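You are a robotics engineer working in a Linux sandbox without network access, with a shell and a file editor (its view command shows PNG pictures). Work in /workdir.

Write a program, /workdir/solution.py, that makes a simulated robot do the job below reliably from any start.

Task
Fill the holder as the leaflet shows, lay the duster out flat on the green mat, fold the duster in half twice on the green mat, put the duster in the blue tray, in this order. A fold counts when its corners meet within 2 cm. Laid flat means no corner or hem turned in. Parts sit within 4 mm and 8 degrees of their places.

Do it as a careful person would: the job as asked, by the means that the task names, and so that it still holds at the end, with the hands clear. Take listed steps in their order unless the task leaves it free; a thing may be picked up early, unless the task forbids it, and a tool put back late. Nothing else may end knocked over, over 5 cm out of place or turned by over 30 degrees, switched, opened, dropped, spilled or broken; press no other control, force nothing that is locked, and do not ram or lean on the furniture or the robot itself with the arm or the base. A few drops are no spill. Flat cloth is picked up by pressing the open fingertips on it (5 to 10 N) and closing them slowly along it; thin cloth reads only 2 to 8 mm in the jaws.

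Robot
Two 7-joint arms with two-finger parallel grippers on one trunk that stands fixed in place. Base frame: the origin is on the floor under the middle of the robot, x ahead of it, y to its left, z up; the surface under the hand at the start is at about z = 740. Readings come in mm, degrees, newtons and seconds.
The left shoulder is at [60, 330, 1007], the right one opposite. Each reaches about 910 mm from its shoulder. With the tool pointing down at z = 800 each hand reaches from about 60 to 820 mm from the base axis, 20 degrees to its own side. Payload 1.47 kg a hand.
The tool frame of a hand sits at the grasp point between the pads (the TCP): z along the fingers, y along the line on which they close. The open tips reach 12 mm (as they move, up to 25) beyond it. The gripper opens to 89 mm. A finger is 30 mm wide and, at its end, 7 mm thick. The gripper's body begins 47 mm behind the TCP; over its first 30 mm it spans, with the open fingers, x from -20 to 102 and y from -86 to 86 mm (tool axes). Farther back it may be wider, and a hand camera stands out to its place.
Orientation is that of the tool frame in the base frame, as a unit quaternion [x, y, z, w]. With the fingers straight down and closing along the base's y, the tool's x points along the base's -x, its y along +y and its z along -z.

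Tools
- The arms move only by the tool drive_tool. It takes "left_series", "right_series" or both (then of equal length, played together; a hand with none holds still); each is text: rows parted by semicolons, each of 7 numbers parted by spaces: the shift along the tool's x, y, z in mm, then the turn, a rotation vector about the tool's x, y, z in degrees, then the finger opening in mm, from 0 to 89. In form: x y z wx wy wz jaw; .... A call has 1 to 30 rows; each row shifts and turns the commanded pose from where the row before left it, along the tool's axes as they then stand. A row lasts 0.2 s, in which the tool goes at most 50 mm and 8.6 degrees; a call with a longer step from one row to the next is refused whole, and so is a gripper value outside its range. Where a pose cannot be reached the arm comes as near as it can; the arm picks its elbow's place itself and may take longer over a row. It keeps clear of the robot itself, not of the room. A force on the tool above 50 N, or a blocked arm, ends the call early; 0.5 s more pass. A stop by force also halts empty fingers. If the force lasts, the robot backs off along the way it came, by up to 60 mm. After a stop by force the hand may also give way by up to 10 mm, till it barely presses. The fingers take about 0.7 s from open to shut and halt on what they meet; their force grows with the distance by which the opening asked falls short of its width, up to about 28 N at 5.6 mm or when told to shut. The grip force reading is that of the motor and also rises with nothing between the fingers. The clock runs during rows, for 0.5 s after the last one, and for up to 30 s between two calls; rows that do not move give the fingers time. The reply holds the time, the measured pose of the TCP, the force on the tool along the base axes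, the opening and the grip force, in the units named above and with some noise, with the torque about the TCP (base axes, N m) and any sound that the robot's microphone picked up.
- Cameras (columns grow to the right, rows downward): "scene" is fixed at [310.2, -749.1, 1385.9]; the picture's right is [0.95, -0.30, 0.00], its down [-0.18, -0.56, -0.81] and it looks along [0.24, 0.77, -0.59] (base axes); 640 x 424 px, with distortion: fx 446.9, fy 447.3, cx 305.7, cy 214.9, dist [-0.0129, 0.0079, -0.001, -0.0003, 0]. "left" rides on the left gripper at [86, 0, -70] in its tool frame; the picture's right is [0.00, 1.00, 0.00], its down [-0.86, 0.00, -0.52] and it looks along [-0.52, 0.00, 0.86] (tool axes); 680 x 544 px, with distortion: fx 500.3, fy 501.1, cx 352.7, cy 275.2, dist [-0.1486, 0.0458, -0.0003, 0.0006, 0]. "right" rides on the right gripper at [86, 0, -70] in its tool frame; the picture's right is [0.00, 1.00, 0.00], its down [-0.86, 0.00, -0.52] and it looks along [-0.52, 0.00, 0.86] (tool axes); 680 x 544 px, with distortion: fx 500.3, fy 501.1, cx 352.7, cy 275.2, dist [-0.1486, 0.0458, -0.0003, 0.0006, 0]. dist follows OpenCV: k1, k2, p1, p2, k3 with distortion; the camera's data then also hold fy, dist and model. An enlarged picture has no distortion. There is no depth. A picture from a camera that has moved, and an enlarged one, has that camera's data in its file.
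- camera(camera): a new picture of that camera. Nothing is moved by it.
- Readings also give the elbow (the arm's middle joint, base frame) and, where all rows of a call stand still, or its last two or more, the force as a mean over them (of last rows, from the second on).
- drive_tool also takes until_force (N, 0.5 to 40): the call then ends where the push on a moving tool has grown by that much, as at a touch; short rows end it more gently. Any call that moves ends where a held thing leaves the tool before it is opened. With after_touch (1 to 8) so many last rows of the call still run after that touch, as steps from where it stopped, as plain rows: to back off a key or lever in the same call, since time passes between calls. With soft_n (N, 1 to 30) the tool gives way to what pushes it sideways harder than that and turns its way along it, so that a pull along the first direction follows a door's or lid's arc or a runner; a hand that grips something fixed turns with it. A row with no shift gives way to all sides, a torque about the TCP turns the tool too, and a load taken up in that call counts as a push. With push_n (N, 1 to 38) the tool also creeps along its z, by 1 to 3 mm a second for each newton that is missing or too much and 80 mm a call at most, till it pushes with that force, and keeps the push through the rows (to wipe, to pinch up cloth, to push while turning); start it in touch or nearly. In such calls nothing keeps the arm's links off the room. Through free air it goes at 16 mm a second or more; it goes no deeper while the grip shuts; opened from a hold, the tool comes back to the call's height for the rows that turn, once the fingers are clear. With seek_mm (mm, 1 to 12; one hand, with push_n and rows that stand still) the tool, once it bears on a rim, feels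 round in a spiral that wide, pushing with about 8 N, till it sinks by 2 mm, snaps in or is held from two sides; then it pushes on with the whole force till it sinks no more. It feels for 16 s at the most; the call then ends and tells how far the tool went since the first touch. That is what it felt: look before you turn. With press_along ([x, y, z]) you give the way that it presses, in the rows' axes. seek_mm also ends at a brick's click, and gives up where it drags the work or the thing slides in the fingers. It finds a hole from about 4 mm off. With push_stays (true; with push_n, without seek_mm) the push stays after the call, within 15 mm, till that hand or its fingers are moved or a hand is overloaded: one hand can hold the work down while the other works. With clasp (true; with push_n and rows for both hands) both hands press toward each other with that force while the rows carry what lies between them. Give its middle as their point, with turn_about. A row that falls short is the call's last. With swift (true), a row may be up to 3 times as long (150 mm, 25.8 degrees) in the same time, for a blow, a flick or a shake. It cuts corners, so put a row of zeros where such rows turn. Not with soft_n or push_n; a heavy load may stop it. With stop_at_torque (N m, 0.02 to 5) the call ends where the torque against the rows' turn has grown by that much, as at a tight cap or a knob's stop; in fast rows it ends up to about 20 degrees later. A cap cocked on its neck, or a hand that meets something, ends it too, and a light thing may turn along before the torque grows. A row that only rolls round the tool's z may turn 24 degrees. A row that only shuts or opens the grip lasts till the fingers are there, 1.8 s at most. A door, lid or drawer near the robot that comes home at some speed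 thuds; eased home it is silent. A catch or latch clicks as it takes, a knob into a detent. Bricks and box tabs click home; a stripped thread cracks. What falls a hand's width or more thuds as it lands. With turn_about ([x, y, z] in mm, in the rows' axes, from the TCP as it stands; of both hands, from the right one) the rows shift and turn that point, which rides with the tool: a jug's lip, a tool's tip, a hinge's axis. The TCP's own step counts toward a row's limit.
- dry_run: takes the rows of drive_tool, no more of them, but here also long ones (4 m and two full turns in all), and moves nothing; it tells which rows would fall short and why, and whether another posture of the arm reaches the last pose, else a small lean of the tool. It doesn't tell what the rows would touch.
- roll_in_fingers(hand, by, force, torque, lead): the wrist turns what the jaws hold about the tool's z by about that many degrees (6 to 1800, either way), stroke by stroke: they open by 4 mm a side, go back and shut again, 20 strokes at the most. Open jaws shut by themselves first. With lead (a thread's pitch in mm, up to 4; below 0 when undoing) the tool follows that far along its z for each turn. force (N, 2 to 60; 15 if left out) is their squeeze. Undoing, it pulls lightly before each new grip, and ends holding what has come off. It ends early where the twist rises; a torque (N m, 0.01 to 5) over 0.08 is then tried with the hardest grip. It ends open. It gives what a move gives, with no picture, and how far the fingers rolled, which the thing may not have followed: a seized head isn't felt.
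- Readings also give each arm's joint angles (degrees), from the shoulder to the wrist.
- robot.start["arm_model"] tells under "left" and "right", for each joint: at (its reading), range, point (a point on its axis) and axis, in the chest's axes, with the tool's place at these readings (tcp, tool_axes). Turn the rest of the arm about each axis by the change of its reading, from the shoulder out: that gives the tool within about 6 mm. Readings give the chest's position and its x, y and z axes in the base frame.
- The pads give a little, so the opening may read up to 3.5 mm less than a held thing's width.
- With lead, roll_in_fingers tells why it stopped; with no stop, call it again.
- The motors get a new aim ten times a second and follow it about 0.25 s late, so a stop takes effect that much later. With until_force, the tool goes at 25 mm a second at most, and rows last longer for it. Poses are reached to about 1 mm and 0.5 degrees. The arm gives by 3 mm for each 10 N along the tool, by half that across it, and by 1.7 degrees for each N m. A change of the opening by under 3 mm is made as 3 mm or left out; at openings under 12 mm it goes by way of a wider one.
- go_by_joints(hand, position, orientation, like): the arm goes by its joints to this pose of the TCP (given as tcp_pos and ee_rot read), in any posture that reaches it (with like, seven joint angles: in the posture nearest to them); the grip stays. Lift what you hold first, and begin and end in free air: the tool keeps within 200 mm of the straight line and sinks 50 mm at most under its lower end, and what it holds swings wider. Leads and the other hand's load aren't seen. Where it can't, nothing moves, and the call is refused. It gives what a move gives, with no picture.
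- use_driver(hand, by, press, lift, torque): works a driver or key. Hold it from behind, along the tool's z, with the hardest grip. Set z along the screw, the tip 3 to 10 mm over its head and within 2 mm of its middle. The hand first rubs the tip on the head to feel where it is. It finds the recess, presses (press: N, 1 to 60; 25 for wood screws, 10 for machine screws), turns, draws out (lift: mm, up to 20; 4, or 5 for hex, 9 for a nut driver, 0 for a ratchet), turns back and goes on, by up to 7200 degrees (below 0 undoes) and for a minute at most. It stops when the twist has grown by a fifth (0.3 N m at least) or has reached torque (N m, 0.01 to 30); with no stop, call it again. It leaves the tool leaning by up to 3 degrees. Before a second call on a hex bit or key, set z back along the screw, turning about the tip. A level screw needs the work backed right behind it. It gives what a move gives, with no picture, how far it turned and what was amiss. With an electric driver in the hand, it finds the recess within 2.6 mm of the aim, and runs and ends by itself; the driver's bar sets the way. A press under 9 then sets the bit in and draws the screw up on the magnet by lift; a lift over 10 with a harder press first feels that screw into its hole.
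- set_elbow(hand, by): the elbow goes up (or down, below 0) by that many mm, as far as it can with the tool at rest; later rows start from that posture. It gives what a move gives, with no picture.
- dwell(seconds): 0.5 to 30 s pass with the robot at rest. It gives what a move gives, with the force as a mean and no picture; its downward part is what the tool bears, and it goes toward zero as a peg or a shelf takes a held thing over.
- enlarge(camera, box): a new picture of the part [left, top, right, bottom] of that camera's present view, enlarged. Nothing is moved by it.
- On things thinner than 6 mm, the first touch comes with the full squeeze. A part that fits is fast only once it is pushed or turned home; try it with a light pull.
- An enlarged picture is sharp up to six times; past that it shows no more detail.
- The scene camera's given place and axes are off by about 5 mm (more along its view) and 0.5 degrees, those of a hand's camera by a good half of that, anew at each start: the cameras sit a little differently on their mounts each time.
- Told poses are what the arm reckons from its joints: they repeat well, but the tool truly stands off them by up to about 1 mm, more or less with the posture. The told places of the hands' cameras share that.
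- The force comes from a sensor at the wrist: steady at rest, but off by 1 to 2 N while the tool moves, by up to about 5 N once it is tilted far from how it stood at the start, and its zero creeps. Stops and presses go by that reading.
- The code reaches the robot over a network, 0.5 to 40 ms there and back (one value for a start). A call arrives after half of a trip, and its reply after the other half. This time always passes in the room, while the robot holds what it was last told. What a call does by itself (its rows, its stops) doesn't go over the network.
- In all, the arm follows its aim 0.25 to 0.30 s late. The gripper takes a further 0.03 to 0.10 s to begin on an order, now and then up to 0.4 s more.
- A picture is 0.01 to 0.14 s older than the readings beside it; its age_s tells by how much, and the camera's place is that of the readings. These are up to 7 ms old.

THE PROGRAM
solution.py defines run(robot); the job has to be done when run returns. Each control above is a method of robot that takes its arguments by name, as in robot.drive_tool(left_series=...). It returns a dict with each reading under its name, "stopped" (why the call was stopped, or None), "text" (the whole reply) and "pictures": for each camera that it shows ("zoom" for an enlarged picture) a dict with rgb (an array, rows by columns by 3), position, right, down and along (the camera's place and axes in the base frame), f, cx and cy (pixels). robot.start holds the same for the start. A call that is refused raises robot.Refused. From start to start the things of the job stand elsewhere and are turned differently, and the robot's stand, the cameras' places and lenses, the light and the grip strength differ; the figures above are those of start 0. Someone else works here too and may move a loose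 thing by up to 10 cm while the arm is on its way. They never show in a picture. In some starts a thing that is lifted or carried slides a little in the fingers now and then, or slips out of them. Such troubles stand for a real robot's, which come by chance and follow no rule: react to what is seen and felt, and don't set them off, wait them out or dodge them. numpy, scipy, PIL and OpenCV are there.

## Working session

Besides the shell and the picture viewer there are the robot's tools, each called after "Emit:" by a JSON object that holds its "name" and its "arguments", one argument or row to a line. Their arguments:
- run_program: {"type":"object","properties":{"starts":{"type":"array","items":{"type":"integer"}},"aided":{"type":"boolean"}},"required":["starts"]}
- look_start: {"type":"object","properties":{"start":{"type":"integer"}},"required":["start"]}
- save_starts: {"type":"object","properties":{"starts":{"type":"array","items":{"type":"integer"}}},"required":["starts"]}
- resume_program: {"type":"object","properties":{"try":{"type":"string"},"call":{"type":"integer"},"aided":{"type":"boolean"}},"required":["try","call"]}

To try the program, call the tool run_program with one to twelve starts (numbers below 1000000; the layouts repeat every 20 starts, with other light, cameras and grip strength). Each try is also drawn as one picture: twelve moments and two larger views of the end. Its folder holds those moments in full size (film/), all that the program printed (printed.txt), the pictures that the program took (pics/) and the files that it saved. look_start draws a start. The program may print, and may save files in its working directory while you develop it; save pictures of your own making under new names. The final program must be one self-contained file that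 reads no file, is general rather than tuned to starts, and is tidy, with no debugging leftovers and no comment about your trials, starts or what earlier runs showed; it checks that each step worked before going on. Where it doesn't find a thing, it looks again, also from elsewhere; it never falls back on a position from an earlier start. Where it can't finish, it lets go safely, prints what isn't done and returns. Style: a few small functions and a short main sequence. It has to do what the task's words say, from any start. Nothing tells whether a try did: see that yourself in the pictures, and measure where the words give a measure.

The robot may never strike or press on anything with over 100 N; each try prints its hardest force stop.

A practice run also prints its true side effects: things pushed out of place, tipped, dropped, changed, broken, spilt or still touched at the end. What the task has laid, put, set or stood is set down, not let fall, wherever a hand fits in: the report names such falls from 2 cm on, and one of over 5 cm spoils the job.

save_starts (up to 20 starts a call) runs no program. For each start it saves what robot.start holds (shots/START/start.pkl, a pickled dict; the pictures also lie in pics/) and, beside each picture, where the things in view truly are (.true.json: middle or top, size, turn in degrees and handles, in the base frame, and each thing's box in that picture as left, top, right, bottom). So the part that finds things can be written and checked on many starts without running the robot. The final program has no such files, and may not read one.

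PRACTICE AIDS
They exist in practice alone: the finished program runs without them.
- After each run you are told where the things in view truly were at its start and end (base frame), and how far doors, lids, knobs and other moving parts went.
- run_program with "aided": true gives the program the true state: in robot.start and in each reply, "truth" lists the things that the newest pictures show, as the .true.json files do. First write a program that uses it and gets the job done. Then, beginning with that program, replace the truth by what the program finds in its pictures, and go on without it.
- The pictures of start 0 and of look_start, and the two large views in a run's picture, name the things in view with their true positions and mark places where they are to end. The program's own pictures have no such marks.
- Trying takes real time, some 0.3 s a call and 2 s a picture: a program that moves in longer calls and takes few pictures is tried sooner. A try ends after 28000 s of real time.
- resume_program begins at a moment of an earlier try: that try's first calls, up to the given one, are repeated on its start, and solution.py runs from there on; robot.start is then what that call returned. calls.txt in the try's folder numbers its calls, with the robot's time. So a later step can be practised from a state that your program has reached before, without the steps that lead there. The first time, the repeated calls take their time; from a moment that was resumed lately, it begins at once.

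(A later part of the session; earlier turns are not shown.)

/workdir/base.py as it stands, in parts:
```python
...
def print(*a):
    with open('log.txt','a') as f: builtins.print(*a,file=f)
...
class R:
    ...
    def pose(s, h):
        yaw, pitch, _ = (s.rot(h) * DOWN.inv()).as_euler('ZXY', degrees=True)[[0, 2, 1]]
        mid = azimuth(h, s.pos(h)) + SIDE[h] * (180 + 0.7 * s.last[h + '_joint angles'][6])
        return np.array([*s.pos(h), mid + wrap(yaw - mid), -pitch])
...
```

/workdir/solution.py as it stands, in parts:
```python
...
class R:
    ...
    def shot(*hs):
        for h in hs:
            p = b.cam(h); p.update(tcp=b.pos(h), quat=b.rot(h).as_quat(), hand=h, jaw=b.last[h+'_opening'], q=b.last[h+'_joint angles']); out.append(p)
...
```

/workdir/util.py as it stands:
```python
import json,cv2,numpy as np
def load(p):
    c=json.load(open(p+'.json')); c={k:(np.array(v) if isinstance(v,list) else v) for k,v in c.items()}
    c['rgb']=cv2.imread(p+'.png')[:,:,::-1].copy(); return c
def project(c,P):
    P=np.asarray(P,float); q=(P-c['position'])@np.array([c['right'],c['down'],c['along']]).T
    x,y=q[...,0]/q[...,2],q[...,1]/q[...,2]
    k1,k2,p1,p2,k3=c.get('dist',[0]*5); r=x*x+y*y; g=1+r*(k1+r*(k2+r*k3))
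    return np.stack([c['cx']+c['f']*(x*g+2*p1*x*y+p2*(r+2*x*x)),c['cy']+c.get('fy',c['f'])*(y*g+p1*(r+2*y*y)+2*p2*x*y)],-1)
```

View /workdir/v/a.jpg

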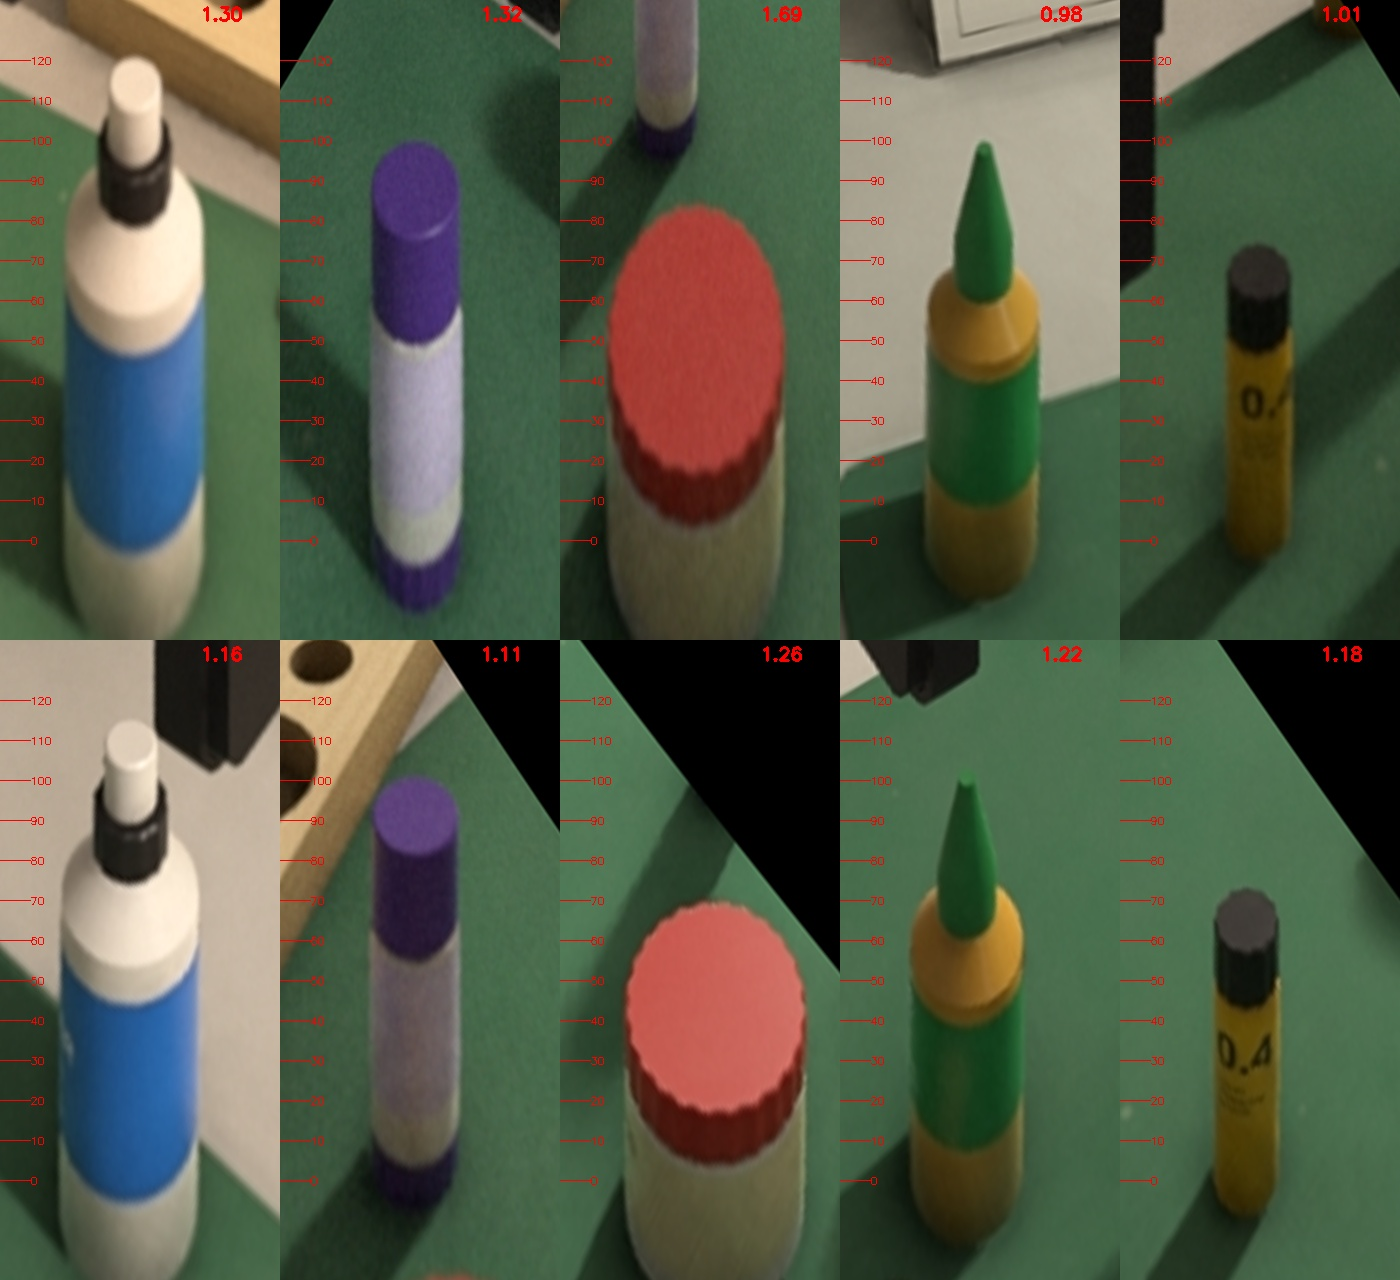

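View /workdir/v/b.jpg

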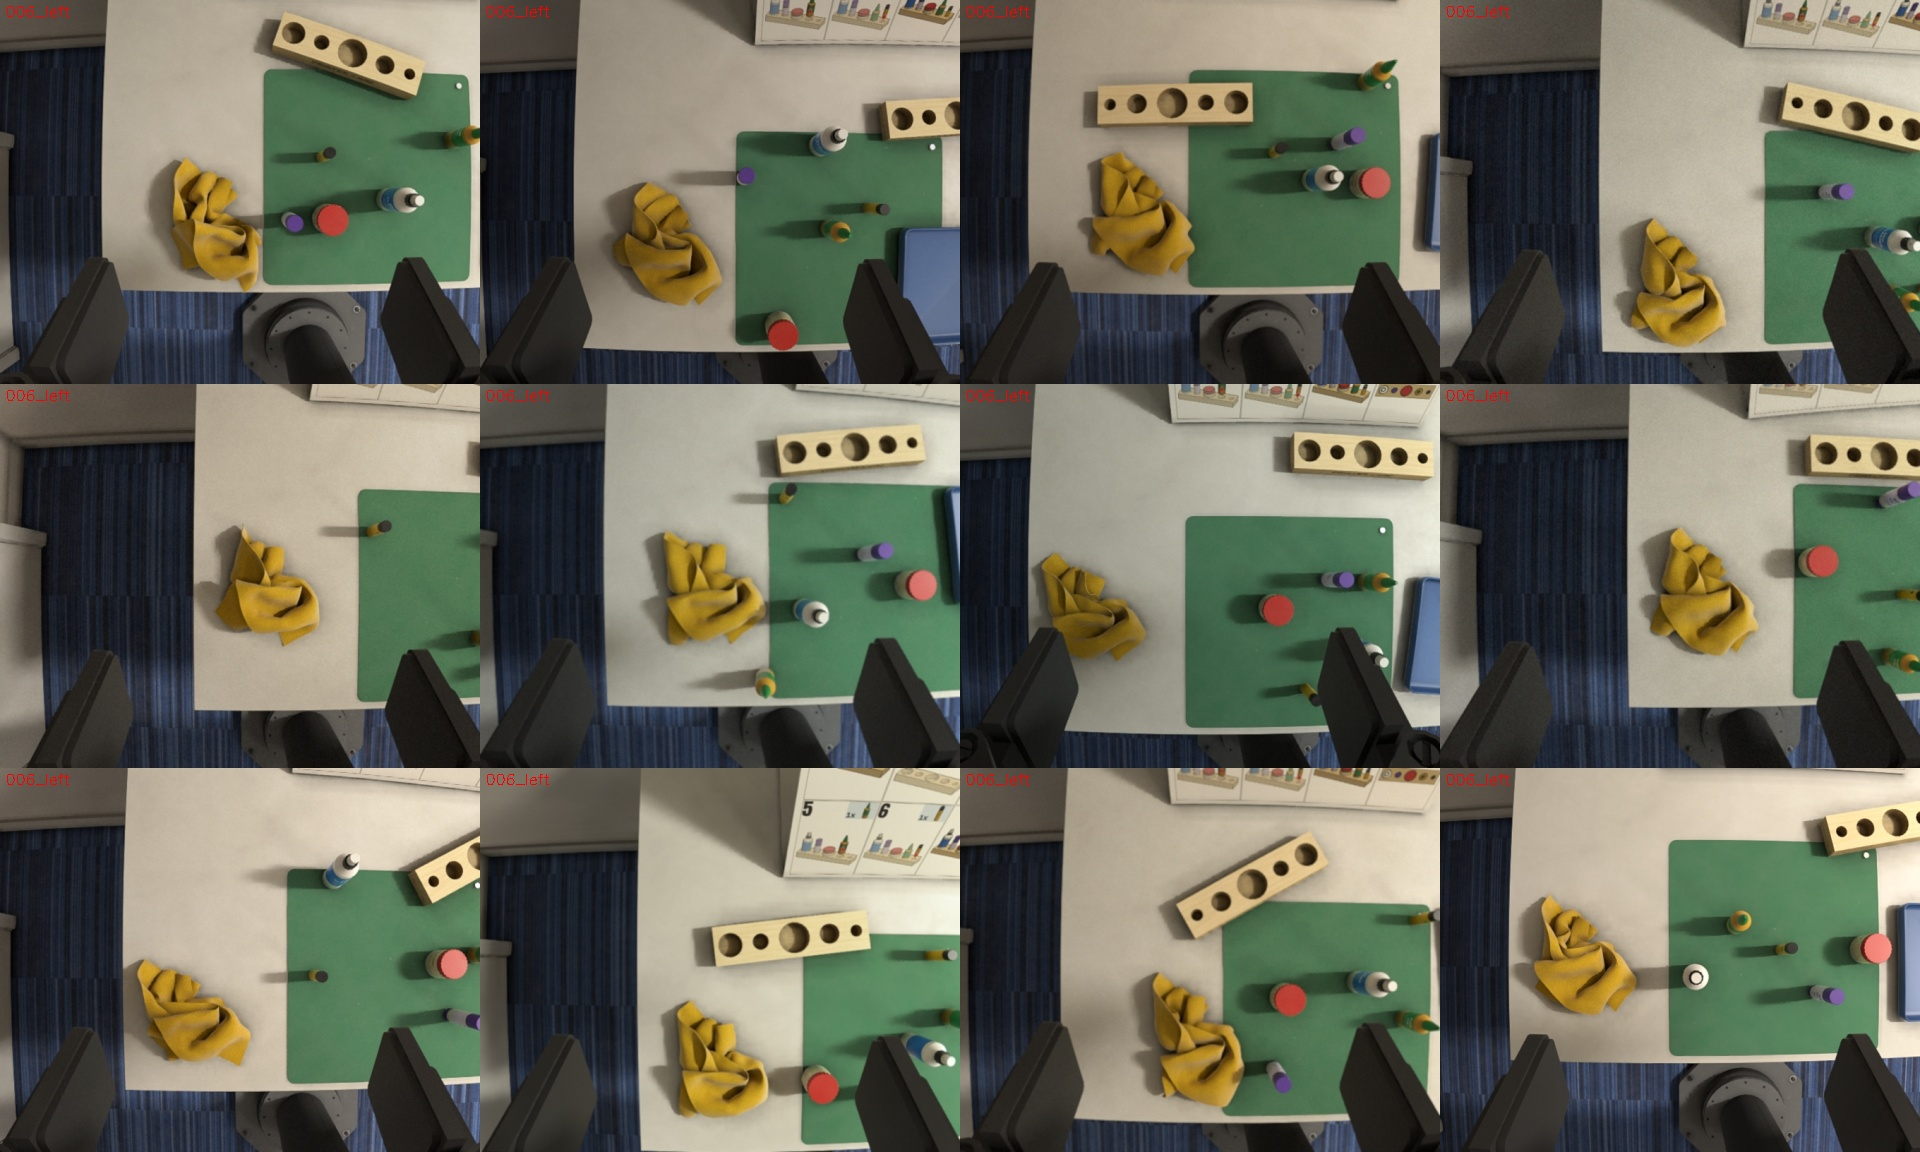

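```bash
cd /workdir && cat > t2.py <<'EOF'
from util import *
import pickle,glob,collections
B={'spray bottle':[(3,17,17,17,'white'),(24,64,17,17,'blue'),(80,87,15,11,'white2'),(93,99,9,9,'black')],
'glue stick':[(28,60,11,11,'lilac'),(68,85,11,11,'purple'),(88,88,7,0,'purpletop')],
'grease pot':[(5,30,22,22,'cream'),(39,45,22,22,'red'),(48,48,17,0,'redtop')],
'oil bottle':[(3,19,14,14,'amber'),(27,50,14,14,'green'),(60,64,12,10,'ambertop'),(76,90,7,4,'greentop')],
'nozzle tube':[(5,46,8,8,'yellow'),(55,61,8,8,'black'),(64,64,4,0,'blacktop')]}
S=collections.defaultdict(list)
for f in sorted(glob.glob('runs/005*/data.pkl')):
    D=pickle.load(open(f,'rb')); T={t['name']:t for t in D['truth']}
    W=[]
    for c in D['pics']:
        im=cv2.GaussianBlur(c['rgb'].astype(np.float32),(0,0),0.7)
        v=im.max(2); s=1-im.min(2)/(v+1)
        m=(s<0.28)&(v>120)&(v<250); w=np.median(im[m],0); W.append(w)
        hsv=cv2.cvtColor(im/w,cv2.COLOR_RGB2HSV)
        def add(k,P):
            uv=project(c,P).round().astype(int); ok=(uv[:,0]>0)&(uv[:,0]<680)&(uv[:,1]>0)&(uv[:,1]<360)
            S[k]+=list(hsv[uv[ok,1],uv[ok,0]])
        for n,bs in B.items():
            p=np.array(T[n]['centre']);p[2]=742
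            for z0,z1,r0,r1,k in bs:
                t=np.random.rand(100);a=np.random.rand(100)*6.28;e=np.c_[np.cos(a),np.sin(a),0*a]
                P=p+e*(r0+t*(r1-r0))[:,None]+np.outer(z0+t*(z1-z0),[0,0,1]); N=e*(z1-z0)+np.array([0,0,r0-r1]);N/=np.linalg.norm(N,axis=1)[:,None]
                d=c['position']-P;d/=np.linalg.norm(d,axis=1)[:,None]
                add(n[:5]+' '+k,P[(N*d).sum(1)>0.35])
        H=T['wooden holder'];a=np.radians(H['yaw']);u=np.array([np.cos(a),np.sin(a),0]);vv=np.cross(u,[0,0,1]);s=np.linspace(40,100,20)[:,None]
        add('wood',np.vstack([np.array(H['centre'])+[0,0,13.5]+k*s*u+j*22*vv for k in(1,-1) for j in (1,-1)]))
        for j in(1,-1):
            d=c['position']-H['centre']
            if j*d@vv>0.35*np.linalg.norm(d): add('woodside',np.vstack([np.array(H['centre'])+k*s*u+j*29*vv for k in(1,-1)]))
        r=(np.random.rand(300,3)-.5)*[1,1,0]
        add('mat',T['green mat']['top']+r*300);add('tray',T['blue tray']['centre']+r*150);add('duster',T['duster']['centre']+r*70)
        add('table',np.array(T['duster']['centre'])+[0,95,-18]+r*30)
    print(f,[(round(float(w[0]/w[1]),2),round(float(w[2]/w[1]),2),int(w[1])) for w in W[2:7]])
np.set_printoptions(suppress=True,linewidth=200)
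for k,v in S.items():
    v=np.array(v); v[v[:,0]>330,0]-=360
    q=np.percentile(v,[3,15,50,85,97],axis=0).T
    print('%-16s'%k,len(v),'H',q[0].round(),'S',q[1].round(2),'V',q[2].round(2))
EOF
python3 t2.py
```

```text
runs/005_start0/data.pkl [(1.06, 0.89, 169), (1.06, 0.91, 210), (1.06, 0.9, 173), (1.05, 0.92, 201), (1.08, 0.87, 134)]
runs/005_start1/data.pkl [(1.07, 0.9, 152), (1.09, 0.89, 174), (1.07, 0.9, 152), (1.08, 0.9, 207), (1.07, 0.9, 153)]
runs/005_start10/data.pkl [(1.08, 0.88, 157), (1.04, 0.9, 221), (1.08, 0.88, 140), (1.04, 0.89, 206), (1.08, 0.88, 131)]
runs/005_start11/data.pkl [(1.04, 0.9, 176), (1.06, 0.91, 167), (1.04, 0.9, 169), (1.06, 0.91, 198), (1.04, 0.89, 148)]
runs/005_start2/data.pkl [(1.07, 0.88, 176), (1.15, 0.87, 170), (1.07, 0.88, 153), (1.14, 0.86, 169), (1.07, 0.88, 167)]
runs/005_start3/data.pkl [(1.01, 0.92, 172), (1.01, 0.92, 167), (1.01, 0.92, 169), (1.01, 0.92, 189), (1.02, 0.9, 140)]
runs/005_start4/data.pkl [(1.01, 0.91, 163), (1.03, 0.92, 180), (1.01, 0.91, 169), (1.03, 0.92, 188), (1.01, 0.91, 141)]
runs/005_start5/data.pkl [(1.03, 0.9, 177), (1.04, 0.9, 164), (1.03, 0.9, 164), (1.03, 0.91, 182), (1.03, 0.89, 149)]
runs/005_start6/data.pkl [(1.07, 0.89, 190), (1.07, 0.9, 159), (1.07, 0.9, 169), (1.07, 0.9, 178), (1.07, 0.89, 173)]
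runs/005_start7/data.pkl [(1.03, 0.89, 193), (1.11, 0.85, 189), (1.04, 0.89, 202), (0.97, 1.07, 160), (1.04, 0.88, 169)]
runs/005_start8/data.pkl [(1.07, 0.88, 171), (1.08, 0.88, 183), (1.06, 0.88, 155), (1.08, 0.88, 196), (1.07, 0.87, 137)]
runs/005_start9/data.pkl [(1.07, 0.9, 186), (1.06, 0.91, 188), (1.07, 0.89, 172), (1.06, 0.92, 176), (1.07, 0.89, 184)]
spray white      531 H [ 96. 117. 138. 146. 158.] S [0.03 0.06 0.14 0.3  0.39] V [0.2  0.33 0.5  0.7  0.82]
spray blue       561 H [145. 207. 213. 215. 219.] S [0.14 0.44 0.68 0.79 0.81] V [0.44 0.51 0.71 0.98 1.07]
spray white2     2573 H [ 22.  37. 147. 219. 253.] S [0.   0.01 0.04 0.11 0.24] V [0.38 0.61 0.96 1.25 1.43]
spray black      421 H [ 26.  38.  71. 157. 233.] S [0.01 0.02 0.06 0.13 0.18] V [0.14 0.17 0.29 0.67 0.96]
glue  lilac      617 H [ 12. 212. 244. 258. 287.] S [0.06 0.09 0.14 0.18 0.25] V [0.46 0.55 0.7  0.99 1.22]
glue  purple     667 H [222. 249. 257. 261. 268.] S [0.16 0.38 0.5  0.59 0.62] V [0.37 0.39 0.53 0.73 0.86]
glue  purpletop  4343 H [253. 256. 258. 259. 261.] S [0.39 0.46 0.57 0.6  0.61] V [0.57 0.67 0.76 0.98 1.1 ]
greas cream      493 H [ 39.  44.  55. 127. 258.] S [0.06 0.15 0.24 0.33 0.48] V [0.28 0.42 0.64 0.89 1.13]
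greas red        467 H [-2.  4.  9. 34. 70.] S [0.17 0.25 0.61 0.74 0.81] V [0.41 0.45 0.67 0.97 1.13]
greas redtop     4687 H [-2.  0.  2.  3.  4.] S [0.4  0.52 0.7  0.74 0.77] V [0.78 0.82 0.93 1.1  1.23]
oil b amber      358 H [ 42.  49.  62. 111. 138.] S [0.3  0.36 0.49 0.67 0.74] V [0.2  0.25 0.35 0.52 0.64]
oil b green      296 H [ 46.  97. 135. 139. 140.] S [0.3  0.48 0.62 0.7  0.72] V [0.33 0.37 0.45 0.65 0.7 ]
oil b ambertop   2257 H [ 37.  39.  41.  51. 108.] S [0.35 0.53 0.68 0.73 0.76] V [0.4  0.54 0.84 1.06 1.16]
oil b greentop   916 H [ 52. 114. 135. 138. 142.] S [0.13 0.46 0.59 0.66 0.68] V [0.36 0.4  0.59 0.75 1.  ]
nozzl yellow     656 H [43. 47. 49. 55. 95.] S [0.34 0.6  0.82 0.91 0.95] V [0.32 0.44 0.62 0.88 0.99]
nozzl black      649 H [ 43.  47.  69. 132. 229.] S [0.02 0.09 0.36 0.73 0.8 ] V [0.14 0.17 0.28 0.64 0.9 ]
nozzl blacktop   4714 H [-23.  10. 222. 291. 321.] S [0.01 0.02 0.04 0.08 0.28] V [0.14 0.16 0.21 0.38 0.79]
wood             3749 H [40. 41. 42. 44. 50.] S [0.19 0.22 0.24 0.26 0.29] V [0.93 1.02 1.14 1.25 1.35]
woodside         945 H [37. 38. 41. 47. 69.] S [0.12 0.33 0.37 0.4  0.42] V [0.36 0.46 0.6  0.76 0.89]
mat              14347 H [ 41. 139. 146. 148. 210.] S [0.22 0.35 0.37 0.39 0.59] V [0.3  0.48 0.59 0.71 0.89]
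tray             7405 H [214. 219. 220. 220. 221.] S [0.23 0.44 0.52 0.56 0.58] V [0.69 0.74 0.81 0.92 1.01]
duster           13347 H [39. 41. 43. 45. 46.] S [0.44 0.62 0.76 0.84 0.93] V [0.34 0.54 0.78 0.98 1.09]
table            10961 H [ 19.  32.  38. 195. 271.] S [0.   0.01 0.05 0.11 0.17] V [0.47 0.55 0.72 0.92 0.98]
```

```bash
mkdir -p /workdir/src && cd /workdir/src && cat > 1_head.py <<'EOF'
"""Fill the wooden holder, then lay the duster flat, fold it twice and put it in the tray.

Lengths are in mm and angles in degrees, in the robot's base frame. A hand's pose is
(x, y, z, yaw, lean, roll), with the fingers straight down where lean and roll are 0.
"""
from collections import namedtuple
from itertools import combinations, permutations, product

import cv2
import numpy as np
from scipy import ndimage
from scipy.optimize import least_squares
from scipy.spatial import cKDTree
from scipy.spatial.transform import Rotation

UP = np.array([0.0, 0.0, 1.0])
SIDE = {"left": 1, "right": -1}
OPEN = 89
CAMERA = np.array([86.0, 0.0, -70.0])
PLUMB_LEAN = -31
TABLE_Z, MAT_Z, HOLDER_Z = 740.0, 742.0, 768.0
MAT_SIZE, TRAY_SIZE, HOLDER_SIZE = (340, 340), (190, 190), (232, 58)
HOLE_DEPTH, HOLE_PLAY = 19, 0.8

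# A part is a stack of bands: (bottom, top, bottom radius, top radius, colour).
Part = namedtuple("Part", "name hole radius height grip_height key bands")
PARTS = (
    Part("spray bottle", -92, 17, 114, 67, 1,
         ((0, 20, 17, 17, "white"), (20, 68, 17, 17, "blue"), (68, 78, 17, 17, "white"),
          (78, 90, 17, 9, "white"), (90, 102, 9, 9, "black"), (102, 114, 6.5, 6.5, "white"))),
    Part("glue stick", -47, 11, 88, 74, 2,
         ((0, 12, 10.5, 10.5, "purple"), (12, 64, 11, 11, "white"), (64, 88, 10.7, 10.7, "purple"))),
    Part("grease pot", 3, 22, 48, 42, 1, ((0, 36, 22, 22, "cream"), (36, 48, 22.3, 22.3, "red"))),
    Part("oil bottle", 56, 14, 98, 48, 3,
         ((0, 23, 14, 14, "yellow"), (23, 54, 14, 14, "green"), (54, 58, 14, 14, "yellow"),
          (58, 68, 14, 7, "yellow"), (68, 76, 7.3, 7.3, "green"), (76, 98, 7.3, 2, "green"))),
    Part("nozzle tube", 97, 8, 64, 52, 0, ((0, 51, 8, 8, "yellow"), (51, 64, 8, 8, "black"))),
)

Flat = namedtuple("Flat", "centre yaw size")
Stance = namedtuple("Stance", "foot axis")


class Unfinished(Exception):
    """A step could not be done."""


# ---------------------------------------------------------------- geometry

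def unit(v):
    return v / np.maximum(np.linalg.norm(v, axis=-1, keepdims=True), 1e-9)


def length(v):
    return np.linalg.norm(v, axis=-1)


def wrap(angle):
    return (angle + 180) % 360 - 180


def heading(angle):
    angle = np.radians(angle)
    return np.stack([np.cos(angle), np.sin(angle), np.zeros_like(angle)], axis=-1)


def bearing(v):
    return np.degrees(np.arctan2(v[..., 1], v[..., 0]))


def at_height(point, z):
    return np.array([point[0], point[1], z], float)


def ramp(value, zero, one):
    return np.clip((value - zero) / (one - zero), 0, 1)


def grid(centre, half, step):
    """Level square grid of points, indexed [x, y]."""
    ticks = np.arange(-half, half + step / 2, step)
    x, y = np.meshgrid(ticks, ticks, indexing="ij")
    return centre + np.stack([x, y, np.zeros_like(x)], axis=-1)


def corners_of(flat):
    signs = np.array([[1, 1], [-1, 1], [-1, -1], [1, -1]])
    return flat.centre + (signs * flat.size / 2) @ heading([flat.yaw, flat.yaw + 90])


def outside(flat, points):
    """Level distance of points from a rectangle, below 0 inside it."""
    over = np.abs((points - flat.centre) @ heading([flat.yaw, flat.yaw + 90]).T) - np.divide(flat.size, 2)
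    return length(np.maximum(over, 0)) + np.minimum(over.max(axis=-1), 0)


def ring(axis, count):
    """Unit vectors all round an axis."""
    u = unit(np.cross(axis, UP if abs(axis[2]) < 0.7 else [1.0, 0, 0]))
    return heading(np.arange(count) * 360 / count)[:, :2] @ [u, np.cross(axis, u)]


def tool_axes(pose):
    """Rotation matrix whose columns are the tool's axes."""
    yaw, lean, roll = pose[-3:]
    return Rotation.from_euler("ZYX", [yaw, -lean, roll], degrees=True).as_matrix() * [-1, 1, -1]


def pose_with(tool_point, place, yaw, lean=0, roll=0):
    """The pose that brings a point given in the tool frame to a place."""
    return np.array([*(place - tool_axes((yaw, lean, roll)) @ tool_point), yaw, lean, roll])


def shifted(pose, shift):
    return np.array([*(pose[:3] + shift), *pose[3:]])


def tip_reach(jaw):
    """How far the fingertips stand beyond the TCP at an opening."""
    return np.sqrt(55 ** 2 - (jaw / 2 - 9) ** 2) - 30


def finger_boxes(jaw):
    """The fingers as boxes (x range, y range, z range) in the tool frame."""
    tip, inner = tip_reach(jaw), jaw / 2
    return [((-wide, wide), (side * inner, side * (inner + thick)), (tip - back, tip - front))
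            for side in (1, -1)
            for wide, thick, front, back in ((15, 7, 0, 20), (15, 13, 20, 42), (13, 22, 42, 54), (13, 34, 54, 72))]


def box_points(box, step):
    ticks = [np.linspace(a, b, int(abs(b - a) / step) + 2) for a, b in box]
    return np.stack(np.meshgrid(*ticks), axis=-1).reshape(-1, 3)


EOF
cat > 2_vision.py <<'EOF'
# ---------------------------------------------------------------- pictures

def white_of(rgb):
    """The colour of the white table in a picture that shows much of it."""
    red, green, blue = np.moveaxis(cv2.blur(rgb, (5, 5)).astype(float), -1, 0)
    pale = (green > 100) & (red < 250) & (red > 0.93 * green) & (blue > 0.68 * red) & (blue < 1.04 * red)
    return np.median(rgb[pale], axis=0) if pale.sum() > 500 else np.full(3, 170.0)


def colour_maps(rgb):
    """How well each pixel of a white-balanced picture matches each named colour, from 0 to 1."""
    hue, sat, val = np.moveaxis(cv2.cvtColor(rgb, cv2.COLOR_RGB2HSV), -1, 0)

    def near(middle, spread):
        return ramp(np.abs(wrap(hue - middle)), spread + 10, spread)

    timber = near(42, 10) * ramp(sat, 0.11, 0.17) * ramp(sat, 0.42, 0.32) * val
    brightest = np.maximum(cv2.dilate(timber, np.ones((31, 31))), 0.4)
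    return {
        "white": ramp(sat, 0.32, 0.2) * ramp(val, 0.25, 0.45),
        "black": ramp(sat * val, 0.16, 0.07) * (0.3 * ramp(val, 1.1, 0.8) + 0.7 * ramp(val, 0.6, 0.3)),
        "cream": near(60, 30) * ramp(sat, 0.5, 0.38) * ramp(val, 0.15, 0.3),
        "red": near(0, 12) * ramp(sat, 0.15, 0.35),
        "yellow": near(46, 14) * ramp(sat, 0.33, 0.5),
        "green": near(135, 12) * ramp(sat, 0.38, 0.54),
        "mat": near(147, 18) * ramp(sat, 0.1, 0.22),
        "blue": near(216, 12) * ramp(sat, 0.1, 0.28) * ramp(val, 0.2, 0.45),
        "purple": near(259, 14) * ramp(sat, 0.2, 0.36),
        "wood": ramp(timber / brightest, 0.6, 0.9),
    }


class Picture:
    """A hand camera's picture with its geometry, its colours and the part not hidden by the fingers."""

    def __init__(self, shot, white, pose, jaw):
        self.eye = np.array(shot["position"])
        self.axes = np.array([shot["right"], shot["down"], shot["along"]])
        self.focal = np.array([shot["f"], shot.get("fy", shot["f"])])
        self.middle = np.array([shot["cx"], shot["cy"]])
        self.dist = np.array(shot.get("dist", np.zeros(5)), float)
        self.rgb = cv2.GaussianBlur((shot["rgb"] / white).astype(np.float32), (0, 0), 0.8)
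        self.colours = colour_maps(self.rgb)
        self.clear = np.ones(self.rgb.shape[:2], np.float32)
        for box in finger_boxes(jaw):
            corners = self.pixels(pose[:3] + box_points(box, 100) @ tool_axes(pose).T)
            hull = cv2.convexHull(corners.astype(np.int32))
            cv2.fillConvexPoly(self.clear, hull, 0)
            cv2.polylines(self.clear, [hull], True, 0, 24)

    def pixels(self, points):
        local = (points - self.eye) @ self.axes.T
        depth = np.maximum(local[..., 2], 1e-3)
        x, y = np.clip(local[..., 0] / depth, -2, 2), np.clip(local[..., 1] / depth, -2, 2)
        k1, k2, p1, p2, k3 = self.dist
        r2 = x * x + y * y
        gain = 1 + r2 * (k1 + r2 * (k2 + r2 * k3))
        bent = [x * gain + 2 * p1 * x * y + p2 * (r2 + 2 * x * x), y * gain + 2 * p2 * x * y + p1 * (r2 + 2 * y * y)]
        return np.stack(bent, axis=-1) * self.focal + self.middle

    def on_level(self, point, z):
        """Where the line of sight through a point meets the height z."""
        return self.eye + (point - self.eye) * (z - self.eye[2]) / (point[2] - self.eye[2])


def sample(image, pixels):
    return ndimage.map_coordinates(image, [pixels[..., 1], pixels[..., 0]], order=1)


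def colour_at(pictures, colour, points):
    """The mean match of a colour at points, and whether any picture shows them."""
    total, count = 0, 0
    for picture in pictures:
        pixels = picture.pixels(points)
        clear = sample(picture.clear, pixels)
        total, count = total + clear * sample(picture.colours[colour], pixels), count + clear
    return total / np.maximum(count, 1e-3), count > 0.5


def find_edges(picture, pixels, normals, colours, reach):
    """Along each outward normal, the offset at which its colour ends, and how clear that edge is."""
    offsets = np.arange(-reach - 3, reach + 3.1, 0.5)
    lines = pixels[:, None] + offsets[:, None] * normals[:, None]
    match = np.zeros(lines.shape[:2])
    for colour in set(colours):
        match[colours == colour] = sample(picture.colours[colour], lines[colours == colour])
    tone = np.sqrt(np.stack([sample(picture.rgb[..., k], lines) for k in range(3)], axis=-1) + 0.02)
    clear = sample(picture.clear, lines)
    ends = np.clip(match[:, :-12] - match[:, 12:], 0, 0.5) * 2 * clear[:, :-12] * clear[:, 12:]
    strength, offsets = ends * length(tone[:, 8:-4] - tone[:, 4:-8]), offsets[6:-6]
    peak = offsets[np.argmax(strength * np.exp(-0.5 * (offsets / reach) ** 2), axis=1)]
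    strength = strength * (np.abs(offsets - peak[:, None]) <= 1.5)
    weight = strength ** 3 + 1e-12
    return weight @ offsets / weight.sum(axis=1), ramp(strength.max(axis=1), 0.015, 0.06)


def fit_edges(pictures, outline, place, slack, reaches):
    """Fit a model's outline to colour edges; give its parameters and the share of edges that agree.

    outline(picture, parameters) gives model points, outward picture normals and inner colours;
    place(parameters, model points) gives base points; slack is each parameter's likely size.
    """
    parameters = np.zeros(len(slack))
    for reach in reaches:
        found = []
        for picture in pictures:
            points, normals, colours = outline(picture, parameters)
            placed = place(parameters, points)
            pixels = picture.pixels(placed)
            span = np.ceil(max(2, reach * picture.focal[0] / length(placed - picture.eye).mean()))
            offsets, weights = find_edges(picture, pixels, normals, colours, span)
            found.append((picture, points, normals, pixels + offsets[:, None] * normals, weights))
        weights = np.concatenate([entry[-1] for entry in found])

        def misses(trial):
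            return np.concatenate([((picture.pixels(place(trial, points)) - edges) * normals).sum(axis=1)
                                   for picture, points, normals, edges, _ in found])

        parameters = least_squares(lambda trial: np.r_[misses(trial) * weights, trial / slack], parameters,
                                   loss="cauchy", f_scale=max(0.7, span / 5), x_scale=slack).x
    shown = sum(sample(picture.clear, edges).sum() for picture, _, _, edges, _ in found)
    return parameters, (weights * (np.abs(misses(parameters)) < 1.5)).sum() / max(shown, 40)


# ---------------------------------------------------------------- finding the rigid things

def find_flat(pictures, colour, size, z, yaws, holes=()):
    """The rectangle of a colour and size that fits best, and its score from 0 to 1."""
    step = 3
    points = grid(np.array([520.0, 0, z]), 690, step)[100:-70]
    match, seen = colour_at(pictures, colour, points)
    evidence = ((2 * match - 1) * seen).astype(np.float32)
    patch = grid(np.zeros(3), step * int((np.hypot(*size) / 2 + 30) / step), step)
    best = (None, -1)
    for yaw in yaws:
        gap = outside(Flat(np.zeros(3), yaw, size), patch)
        body, rest = gap < 0, (gap > 6) & (gap < 22)
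        for along, radius in holes:
            hole = length(patch - along * heading(yaw)) < radius
            body, rest = body & ~hole, rest | hole
        kernel = (0.6 * body / body.sum() - 0.4 * rest / rest.sum()).astype(np.float32)
        score = cv2.filter2D(evidence, -1, kernel, borderType=cv2.BORDER_CONSTANT)
        index = np.unravel_index(np.argmax(score), score.shape)
        if score[index] > best[1]:
            best = (Flat(points[index], yaw, size), score[index])
    return best


def fit_flat(pictures, colour, flat, holes=(), reaches=(8, 4, 2)):
    """Refine a rectangle on its edges; give it and the share of edges that agree."""
    corners = corners_of(Flat(np.zeros(3), 0, flat.size))
    points, outward = [], []
    for a, b in zip(corners, np.roll(corners, -1, axis=0)):
        points.append(np.linspace(a, b, int(length(b - a) / 3))[1:-1])
        outward.append(np.tile(unit(np.cross(b - a, UP)), (len(points[-1]), 1)))
    for along, radius in holes:
        outward.append(-ring(UP, int(3 * radius)))
        points.append([along, 0, 0] - radius * outward[-1])
    points, outward = np.vstack(points), np.vstack(outward)

    def place(change, model):
        turn = Rotation.from_euler("ZYX", change[3:] + [flat.yaw, 0, 0], degrees=True)
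        return flat.centre + change[:3] + turn.apply(model)

    def outline(picture, change):
        normals = picture.pixels(place(change, points + outward)) - picture.pixels(place(change, points))
        return points, unit(normals), np.full(len(points), colour)

    change, share = fit_edges(pictures, outline, place, np.array([20, 20, 1.5, 10, 0.3, 0.4]), reaches)
    return Flat(flat.centre + change[:3], flat.yaw + change[3], flat.size), share, lambda model: place(change, model)


def holes_of(parts):
    return [(part.hole, part.radius + HOLE_PLAY) for part in parts]


def part_scores(pictures, part, feet, axis):
    """How well the pictures show the part with its foot at each of these places, from 0 to 1."""
    around = ring(axis, 12)
    top = part.bands[-1]
    faces = [band + (False,) for band in part.bands] + [(top[1], top[1], top[3], 0, top[4], False)]
    low, high, _, _, colour = part.bands[part.key]
    faces.append((low, high, part.radius + 6, part.radius + 6, colour, True))
    hits, areas = {}, {}
    for low, high, wide, narrow, colour, beside in faces:
        points = np.vstack([axis * (low + t * (high - low)) + around * (wide + t * (narrow - wide))
                            for t in (0.3, 0.7)])
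        normals = np.tile(around * (high - low) + axis * (wide - narrow), (2, 1)) * (wide + narrow) / 8
        for picture in pictures:
            placed = feet[:, None] + points
            pixels = picture.pixels(placed)
            area = (unit(picture.eye - placed) * normals).sum(axis=-1)
            match = sample(picture.colours[colour], pixels)
            if beside:
                area, match = 30.0 * (np.abs(area) < 0.2 * length(normals)), 1 - match
            area = np.maximum(area, 0) * sample(picture.clear, pixels)
            hits[colour, beside] = hits.get((colour, beside), 0) + (area * match).sum(axis=1)
            areas[colour, beside] = areas.get((colour, beside), 0) + area.sum(axis=1)
    doubt = {key: 0.0 if key == (part.bands[part.key][4], False) else 0.6 for key in hits}
    shares = [(hits[key] + 30 * doubt[key]) / (areas[key] + 30) for key in hits]
    return np.prod(shares, axis=0) ** (1 / len(shares))


def find_part(pictures, part, centre, half, axes):
    """The best stance of a part on the level of centre, with one of these axes, and its score."""
    low, high, _, _, colour = part.bands[part.key]
    best = (None, 0)
    for axis in axes:
        feet = grid(centre + UP * part.radius * (1 - abs(axis[2])), half, 3).reshape(-1, 3)
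        for picture in pictures:
            pixels = picture.pixels(feet + axis * (low + high) / 2)
            spread = cv2.dilate(picture.colours[colour], np.ones((25, 25)))
            feet = np.c_[feet[:, :3]] if False else feet
        marked = 0
        for picture in pictures:
            spread = cv2.dilate(picture.colours[colour] * picture.clear, np.ones((25, 25)))
            marked = np.maximum(marked, sample(spread, picture.pixels(feet + axis * (low + high) / 2)))
        feet = feet[marked > 0.6]
        if len(feet):
            scores = part_scores(pictures, part, feet, axis)
            if scores.max() > best[1]:
                best = (Stance(feet[np.argmax(scores)], axis), scores.max())
    return best


def fit_part(pictures, part, stance, lift, tilt, reaches=(4, 2, 1)):
    """Refine a stance on the outlines of the part's bands; give it and the share that agree."""
    around = ring(stance.axis, 48)
    pivot = stance.axis * part.grip_height

    def turn(change):
        return Rotation.from_rotvec(change[3:] @ around[[0, 12]], degrees=True)

    def place(change, model):
        return stance.foot + pivot + change[:3] + turn(change).apply(model - pivot)

    def outline(picture, change):
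        level = (picture.eye - stance.foot) @ stance.axis
        points, normals, colours, nearer = [], [], [], []
        for low, high, wide, narrow, colour in sorted(part.bands, key=lambda band: abs(band[0] + band[1] - 2 * level)):
            rims = np.vstack([stance.axis * low + around * wide, stance.axis * high + around * narrow])
            pixels = picture.pixels(place(change, rims)).astype(np.float32)
            hull = cv2.convexHull(pixels, returnPoints=False).ravel()
            for a, b in zip(hull, np.roll(hull, -1)):
                run = pixels[b] - pixels[a]
                count = 1 + int(length(run) / 6)
                for t in (np.arange(count) + 0.5) / count:
                    if all(cv2.pointPolygonTest(other, tuple(pixels[a] + t * run), True) < -2 for other in nearer):
                        points.append(rims[a] + t * (rims[b] - rims[a]))
                        normals.append([run[1], -run[0]])
                        colours.append(colour)
            nearer.append(pixels[hull])
        return np.array(points), unit(np.array(normals)), np.array(colours)

    change, share = fit_edges(pictures, outline, place, np.array([20, 20, lift, tilt, tilt]), reaches)
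    return Stance(place(change, np.zeros(3)), turn(change).apply(stance.axis)), share


EOF
python3 - <<'EOF'
s=open('/workdir/src/2_vision.py').read()
a=s.index("        for picture in pictures:\n            pixels = picture.pixels(feet + axis * (low"); b=s.index("        marked = 0")
open('/workdir/src/2_vision.py','w').write(s[:a]+s[b:])
EOF
cd /workdir; cat > t3.py <<'EOF'
exec(open('src/1_head.py').read()+open('src/2_vision.py').read())
import pickle,glob,time
np.set_printoptions(suppress=True,linewidth=200,precision=1)
def pose_of(tcp,quat):
    y,p,r=Rotation.from_matrix(Rotation.from_quat(quat).as_matrix()*[-1,1,-1]).as_euler('ZYX',degrees=True)
    return np.array([*tcp,y,-p,r])
for f in sorted(glob.glob('runs/005*/data.pkl')):
    D=pickle.load(open(f,'rb')); T={t['name']:t for t in D['truth']}
    t0=time.time()
    W={c['hand']:white_of(c['rgb']) for c in D['pics'][2:4]}
    P=[Picture(c,W[c['hand']],pose_of(c['tcp'],c['quat']),c['jaw']) for c in D['pics']]
    S=P[:4]; o=[]
    for n,col,size,z,yaws,holes in [('green mat','mat',MAT_SIZE,742,range(-45,45,3),()),('blue tray','blue',TRAY_SIZE,758,range(-45,45,3),()),('wooden holder','wood',HOLDER_SIZE,768,range(0,360,4),holes_of(PARTS))]:
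        fl,sc=find_flat(S,col,size,z,yaws,holes); f2,sh,_=fit_flat(S,col,fl,holes)
        tr=np.array(T[n].get('centre',T[n].get('top')))
        o.append(f"{n[-4:]} {sc:.2f} {sh:.2f} {f2.centre-tr} {wrap(f2.yaw-T[n]['yaw']) if holes else wrap(4*(f2.yaw-T[n]['yaw']))/4:.1f}")
    print(f[9:-9],*o,'%.1fs'%(time.time()-t0)); o=[]; t0=time.time()
    for p in PARTS:
        st,sc=find_part(S,p,np.array(T['green mat']['top']),300,[UP]); s2,sh=fit_part(S,p,st,0.5,0.3)
        o.append(f"{p.name[:4]} {sc:.2f} {sh:.2f} {(s2.foot+s2.axis*p.height/2-T[p.name]['centre'])[:2]}")
    print('    ',*o,'%.1fs'%(time.time()-t0))
EOF
python3 t3.py
```

```text
start0  mat 0.86 0.58 [-1.5  0.1  2.9] 0.0 tray 0.93 0.77 [-2.4 -0.1  4.6] -0.1 lder 0.83 0.71 [-1.3  0.8 14.3] 0.5 2.5s
     spra 0.84 0.66 [-1.6  0.2] glue 0.92 0.78 [ 0.5 -1.1] grea 0.92 0.81 [-1.3  0.5] oil  0.70 0.62 [-0.6 -0.8] nozz 0.86 0.76 [-1.  -0.2] 3.9s
start1  mat 0.73 0.39 [ 0.2  2.6 -8.5] -0.8 tray 0.86 0.58 [-0.8  4.9  3.4] -0.1 lder 0.78 0.63 [-1.5  4.7 12.4] 0.6 2.1s
     spra 0.84 0.46 [2.9 0.3] glue 0.90 0.70 [ 3.5 -1.7] grea 0.88 0.71 [6.8 6.9] oil  0.69 0.51 [-0.2  4.9] nozz 0.78 0.64 [-0.3  4.7] 2.7s
start10  mat 0.81 0.64 [-0.9 -0.7  2.7] -0.0 tray 0.92 0.76 [-2.   0.2  3.5] 0.1 lder 0.85 0.87 [-3.3  1.3 20.5] 0.3 2.0s
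     spra 0.85 0.76 [-1.   0.4] glue 0.91 0.66 [-0.8  1.4] grea 0.89 0.76 [-2.1 -0.3] oil  0.78 0.74 [-0.6 -0.4] nozz 0.88 0.84 [-0.5  2. ] 3.4s
start11  mat 0.87 0.60 [-1.7 -0.5 -1.5] 0.3 tray 0.93 0.73 [-0.4 -4.   1.6] -0.1 lder 0.72 0.53 [0.  1.2 9.9] 0.5 2.3s
     spra 0.74 0.53 [-3.4  0.6] glue 0.86 0.53 [ 0.  -0.7] grea 0.69 0.68 [-2.7 -0.2] oil  0.61 0.73 [-6.5  3.1] nozz 0.84 0.77 [-6.   1.4] 2.4s
start2  mat 0.91 0.68 [-1.9  3.7 -0.3] 0.1 tray 0.93 0.97 [-2.1  3.1  9.2] 0.6 lder 0.57 0.79 [3.  3.  7.7] -1.1 2.0s
     spra 0.84 0.79 [1.1 2.5] glue 0.92 0.91 [-2.1  3.1] grea 0.86 0.97 [-0.2  3.2] oil  0.61 0.68 [-1.6  3.8] nozz 0.83 0.60 [0.3 5.8] 2.6s
start3  mat 0.82 0.59 [3.3 2.1 1.1] 0.1 tray 0.92 0.81 [3.4 2.9 3.9] -0.2 lder 0.85 0.85 [ 2.5  2.  16.9] 0.7 1.9s
     spra 0.81 0.78 [2.5 0.5] glue 0.86 0.64 [2.3 1.3] grea 0.88 0.73 [2.9 1.5] oil  0.61 0.69 [ 2.4 -0.4] nozz 0.88 0.91 [1.7 1.8] 3.0s
start4  mat 0.88 0.69 [ 1.8  4.4 -9.9] -0.0 tray 0.90 0.78 [-1.2  3.6  4.8] -0.3 lder 0.77 0.72 [-1.6  0.2 14.4] 0.2 2.4s
     spra 0.87 0.82 [0.9 0.2] glue 0.90 0.77 [0.2 0.1] grea 0.86 0.71 [ 0.7 -0.8] oil  0.62 0.59 [0.8 2.7] nozz 0.86 0.67 [1.6 1.2] 2.4s
start5  mat 0.90 0.50 [-1.4  0.5  7.5] -0.0 tray 0.88 0.93 [-3.  -1.  12.5] 0.3 lder 0.74 0.48 [-6.6 -0.7 23. ] -1.1 2.2s
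     spra 0.66 0.16 [-260.3   66.1] glue 0.87 0.57 [ 2.2 -3.1] grea 0.84 0.50 [-0.3 -2.1] oil  0.61 0.46 [-1.  -4.2] nozz 0.78 0.57 [-0.2 -4.1] 2.8s
start6  mat 0.87 0.57 [-0.9  1.2 -1.6] -0.1 tray 0.95 0.95 [-0.9  1.2  7.7] 0.1 lder 0.84 0.95 [2.5 2.3 8.1] -0.3 2.0s
     spra 0.87 0.51 [0.6 3.9] glue 0.91 0.88 [-0.6  2.1] grea 0.94 0.95 [0.5 2.3] oil  0.65 0.70 [0.3 1.2] nozz 0.81 0.72 [-0.3  5. ] 2.6s
start7  mat 0.88 0.60 [-2.9  1.2  4.6] 0.7 tray 0.93 0.95 [ 1.  -1.6 16.2] 1.0 lder 0.83 0.74 [-2.4  1.9 16.2] -0.1 2.1s
     spra 0.84 0.69 [-2.6  0.8] glue 0.91 0.75 [-1.5  0. ] grea 0.95 0.78 [-1.4  0.7] oil  0.72 0.80 [-0.6 -0.4] nozz 0.77 0.72 [-1.5  0.4] 2.2s
start8  mat 0.85 0.51 [-0.7  2.2  3.6] -0.3 tray 0.92 0.85 [0.4 2.1 4.1] 0.5 lder 0.77 0.65 [ 0.  -1.8 11.8] -0.7 2.2s
     spra 0.76 0.67 [0.1 0.9] glue 0.91 0.86 [-3.5 -3.9] grea 0.85 0.75 [1.2 0.3] oil  0.63 0.64 [0.1 2.4] nozz 0.80 0.54 [1.1 2.3] 2.8s
start9  mat 0.89 0.53 [-3.6  0.7  2.5] -0.3 tray 0.92 0.75 [1.2 1.6 5.2] 0.6 lder 0.66 0.50 [ 0.2  3.2 13.5] 1.4 2.1s
     spra 0.86 0.54 [-2.6  3.8] glue 0.84 0.52 [-2.7  2.4] grea 0.81 0.58 [-4.9 -0.3] oil  0.71 0.55 [-0.3  3.5] nozz 0.82 0.62 [-2.8  3.4] 3.0s
```

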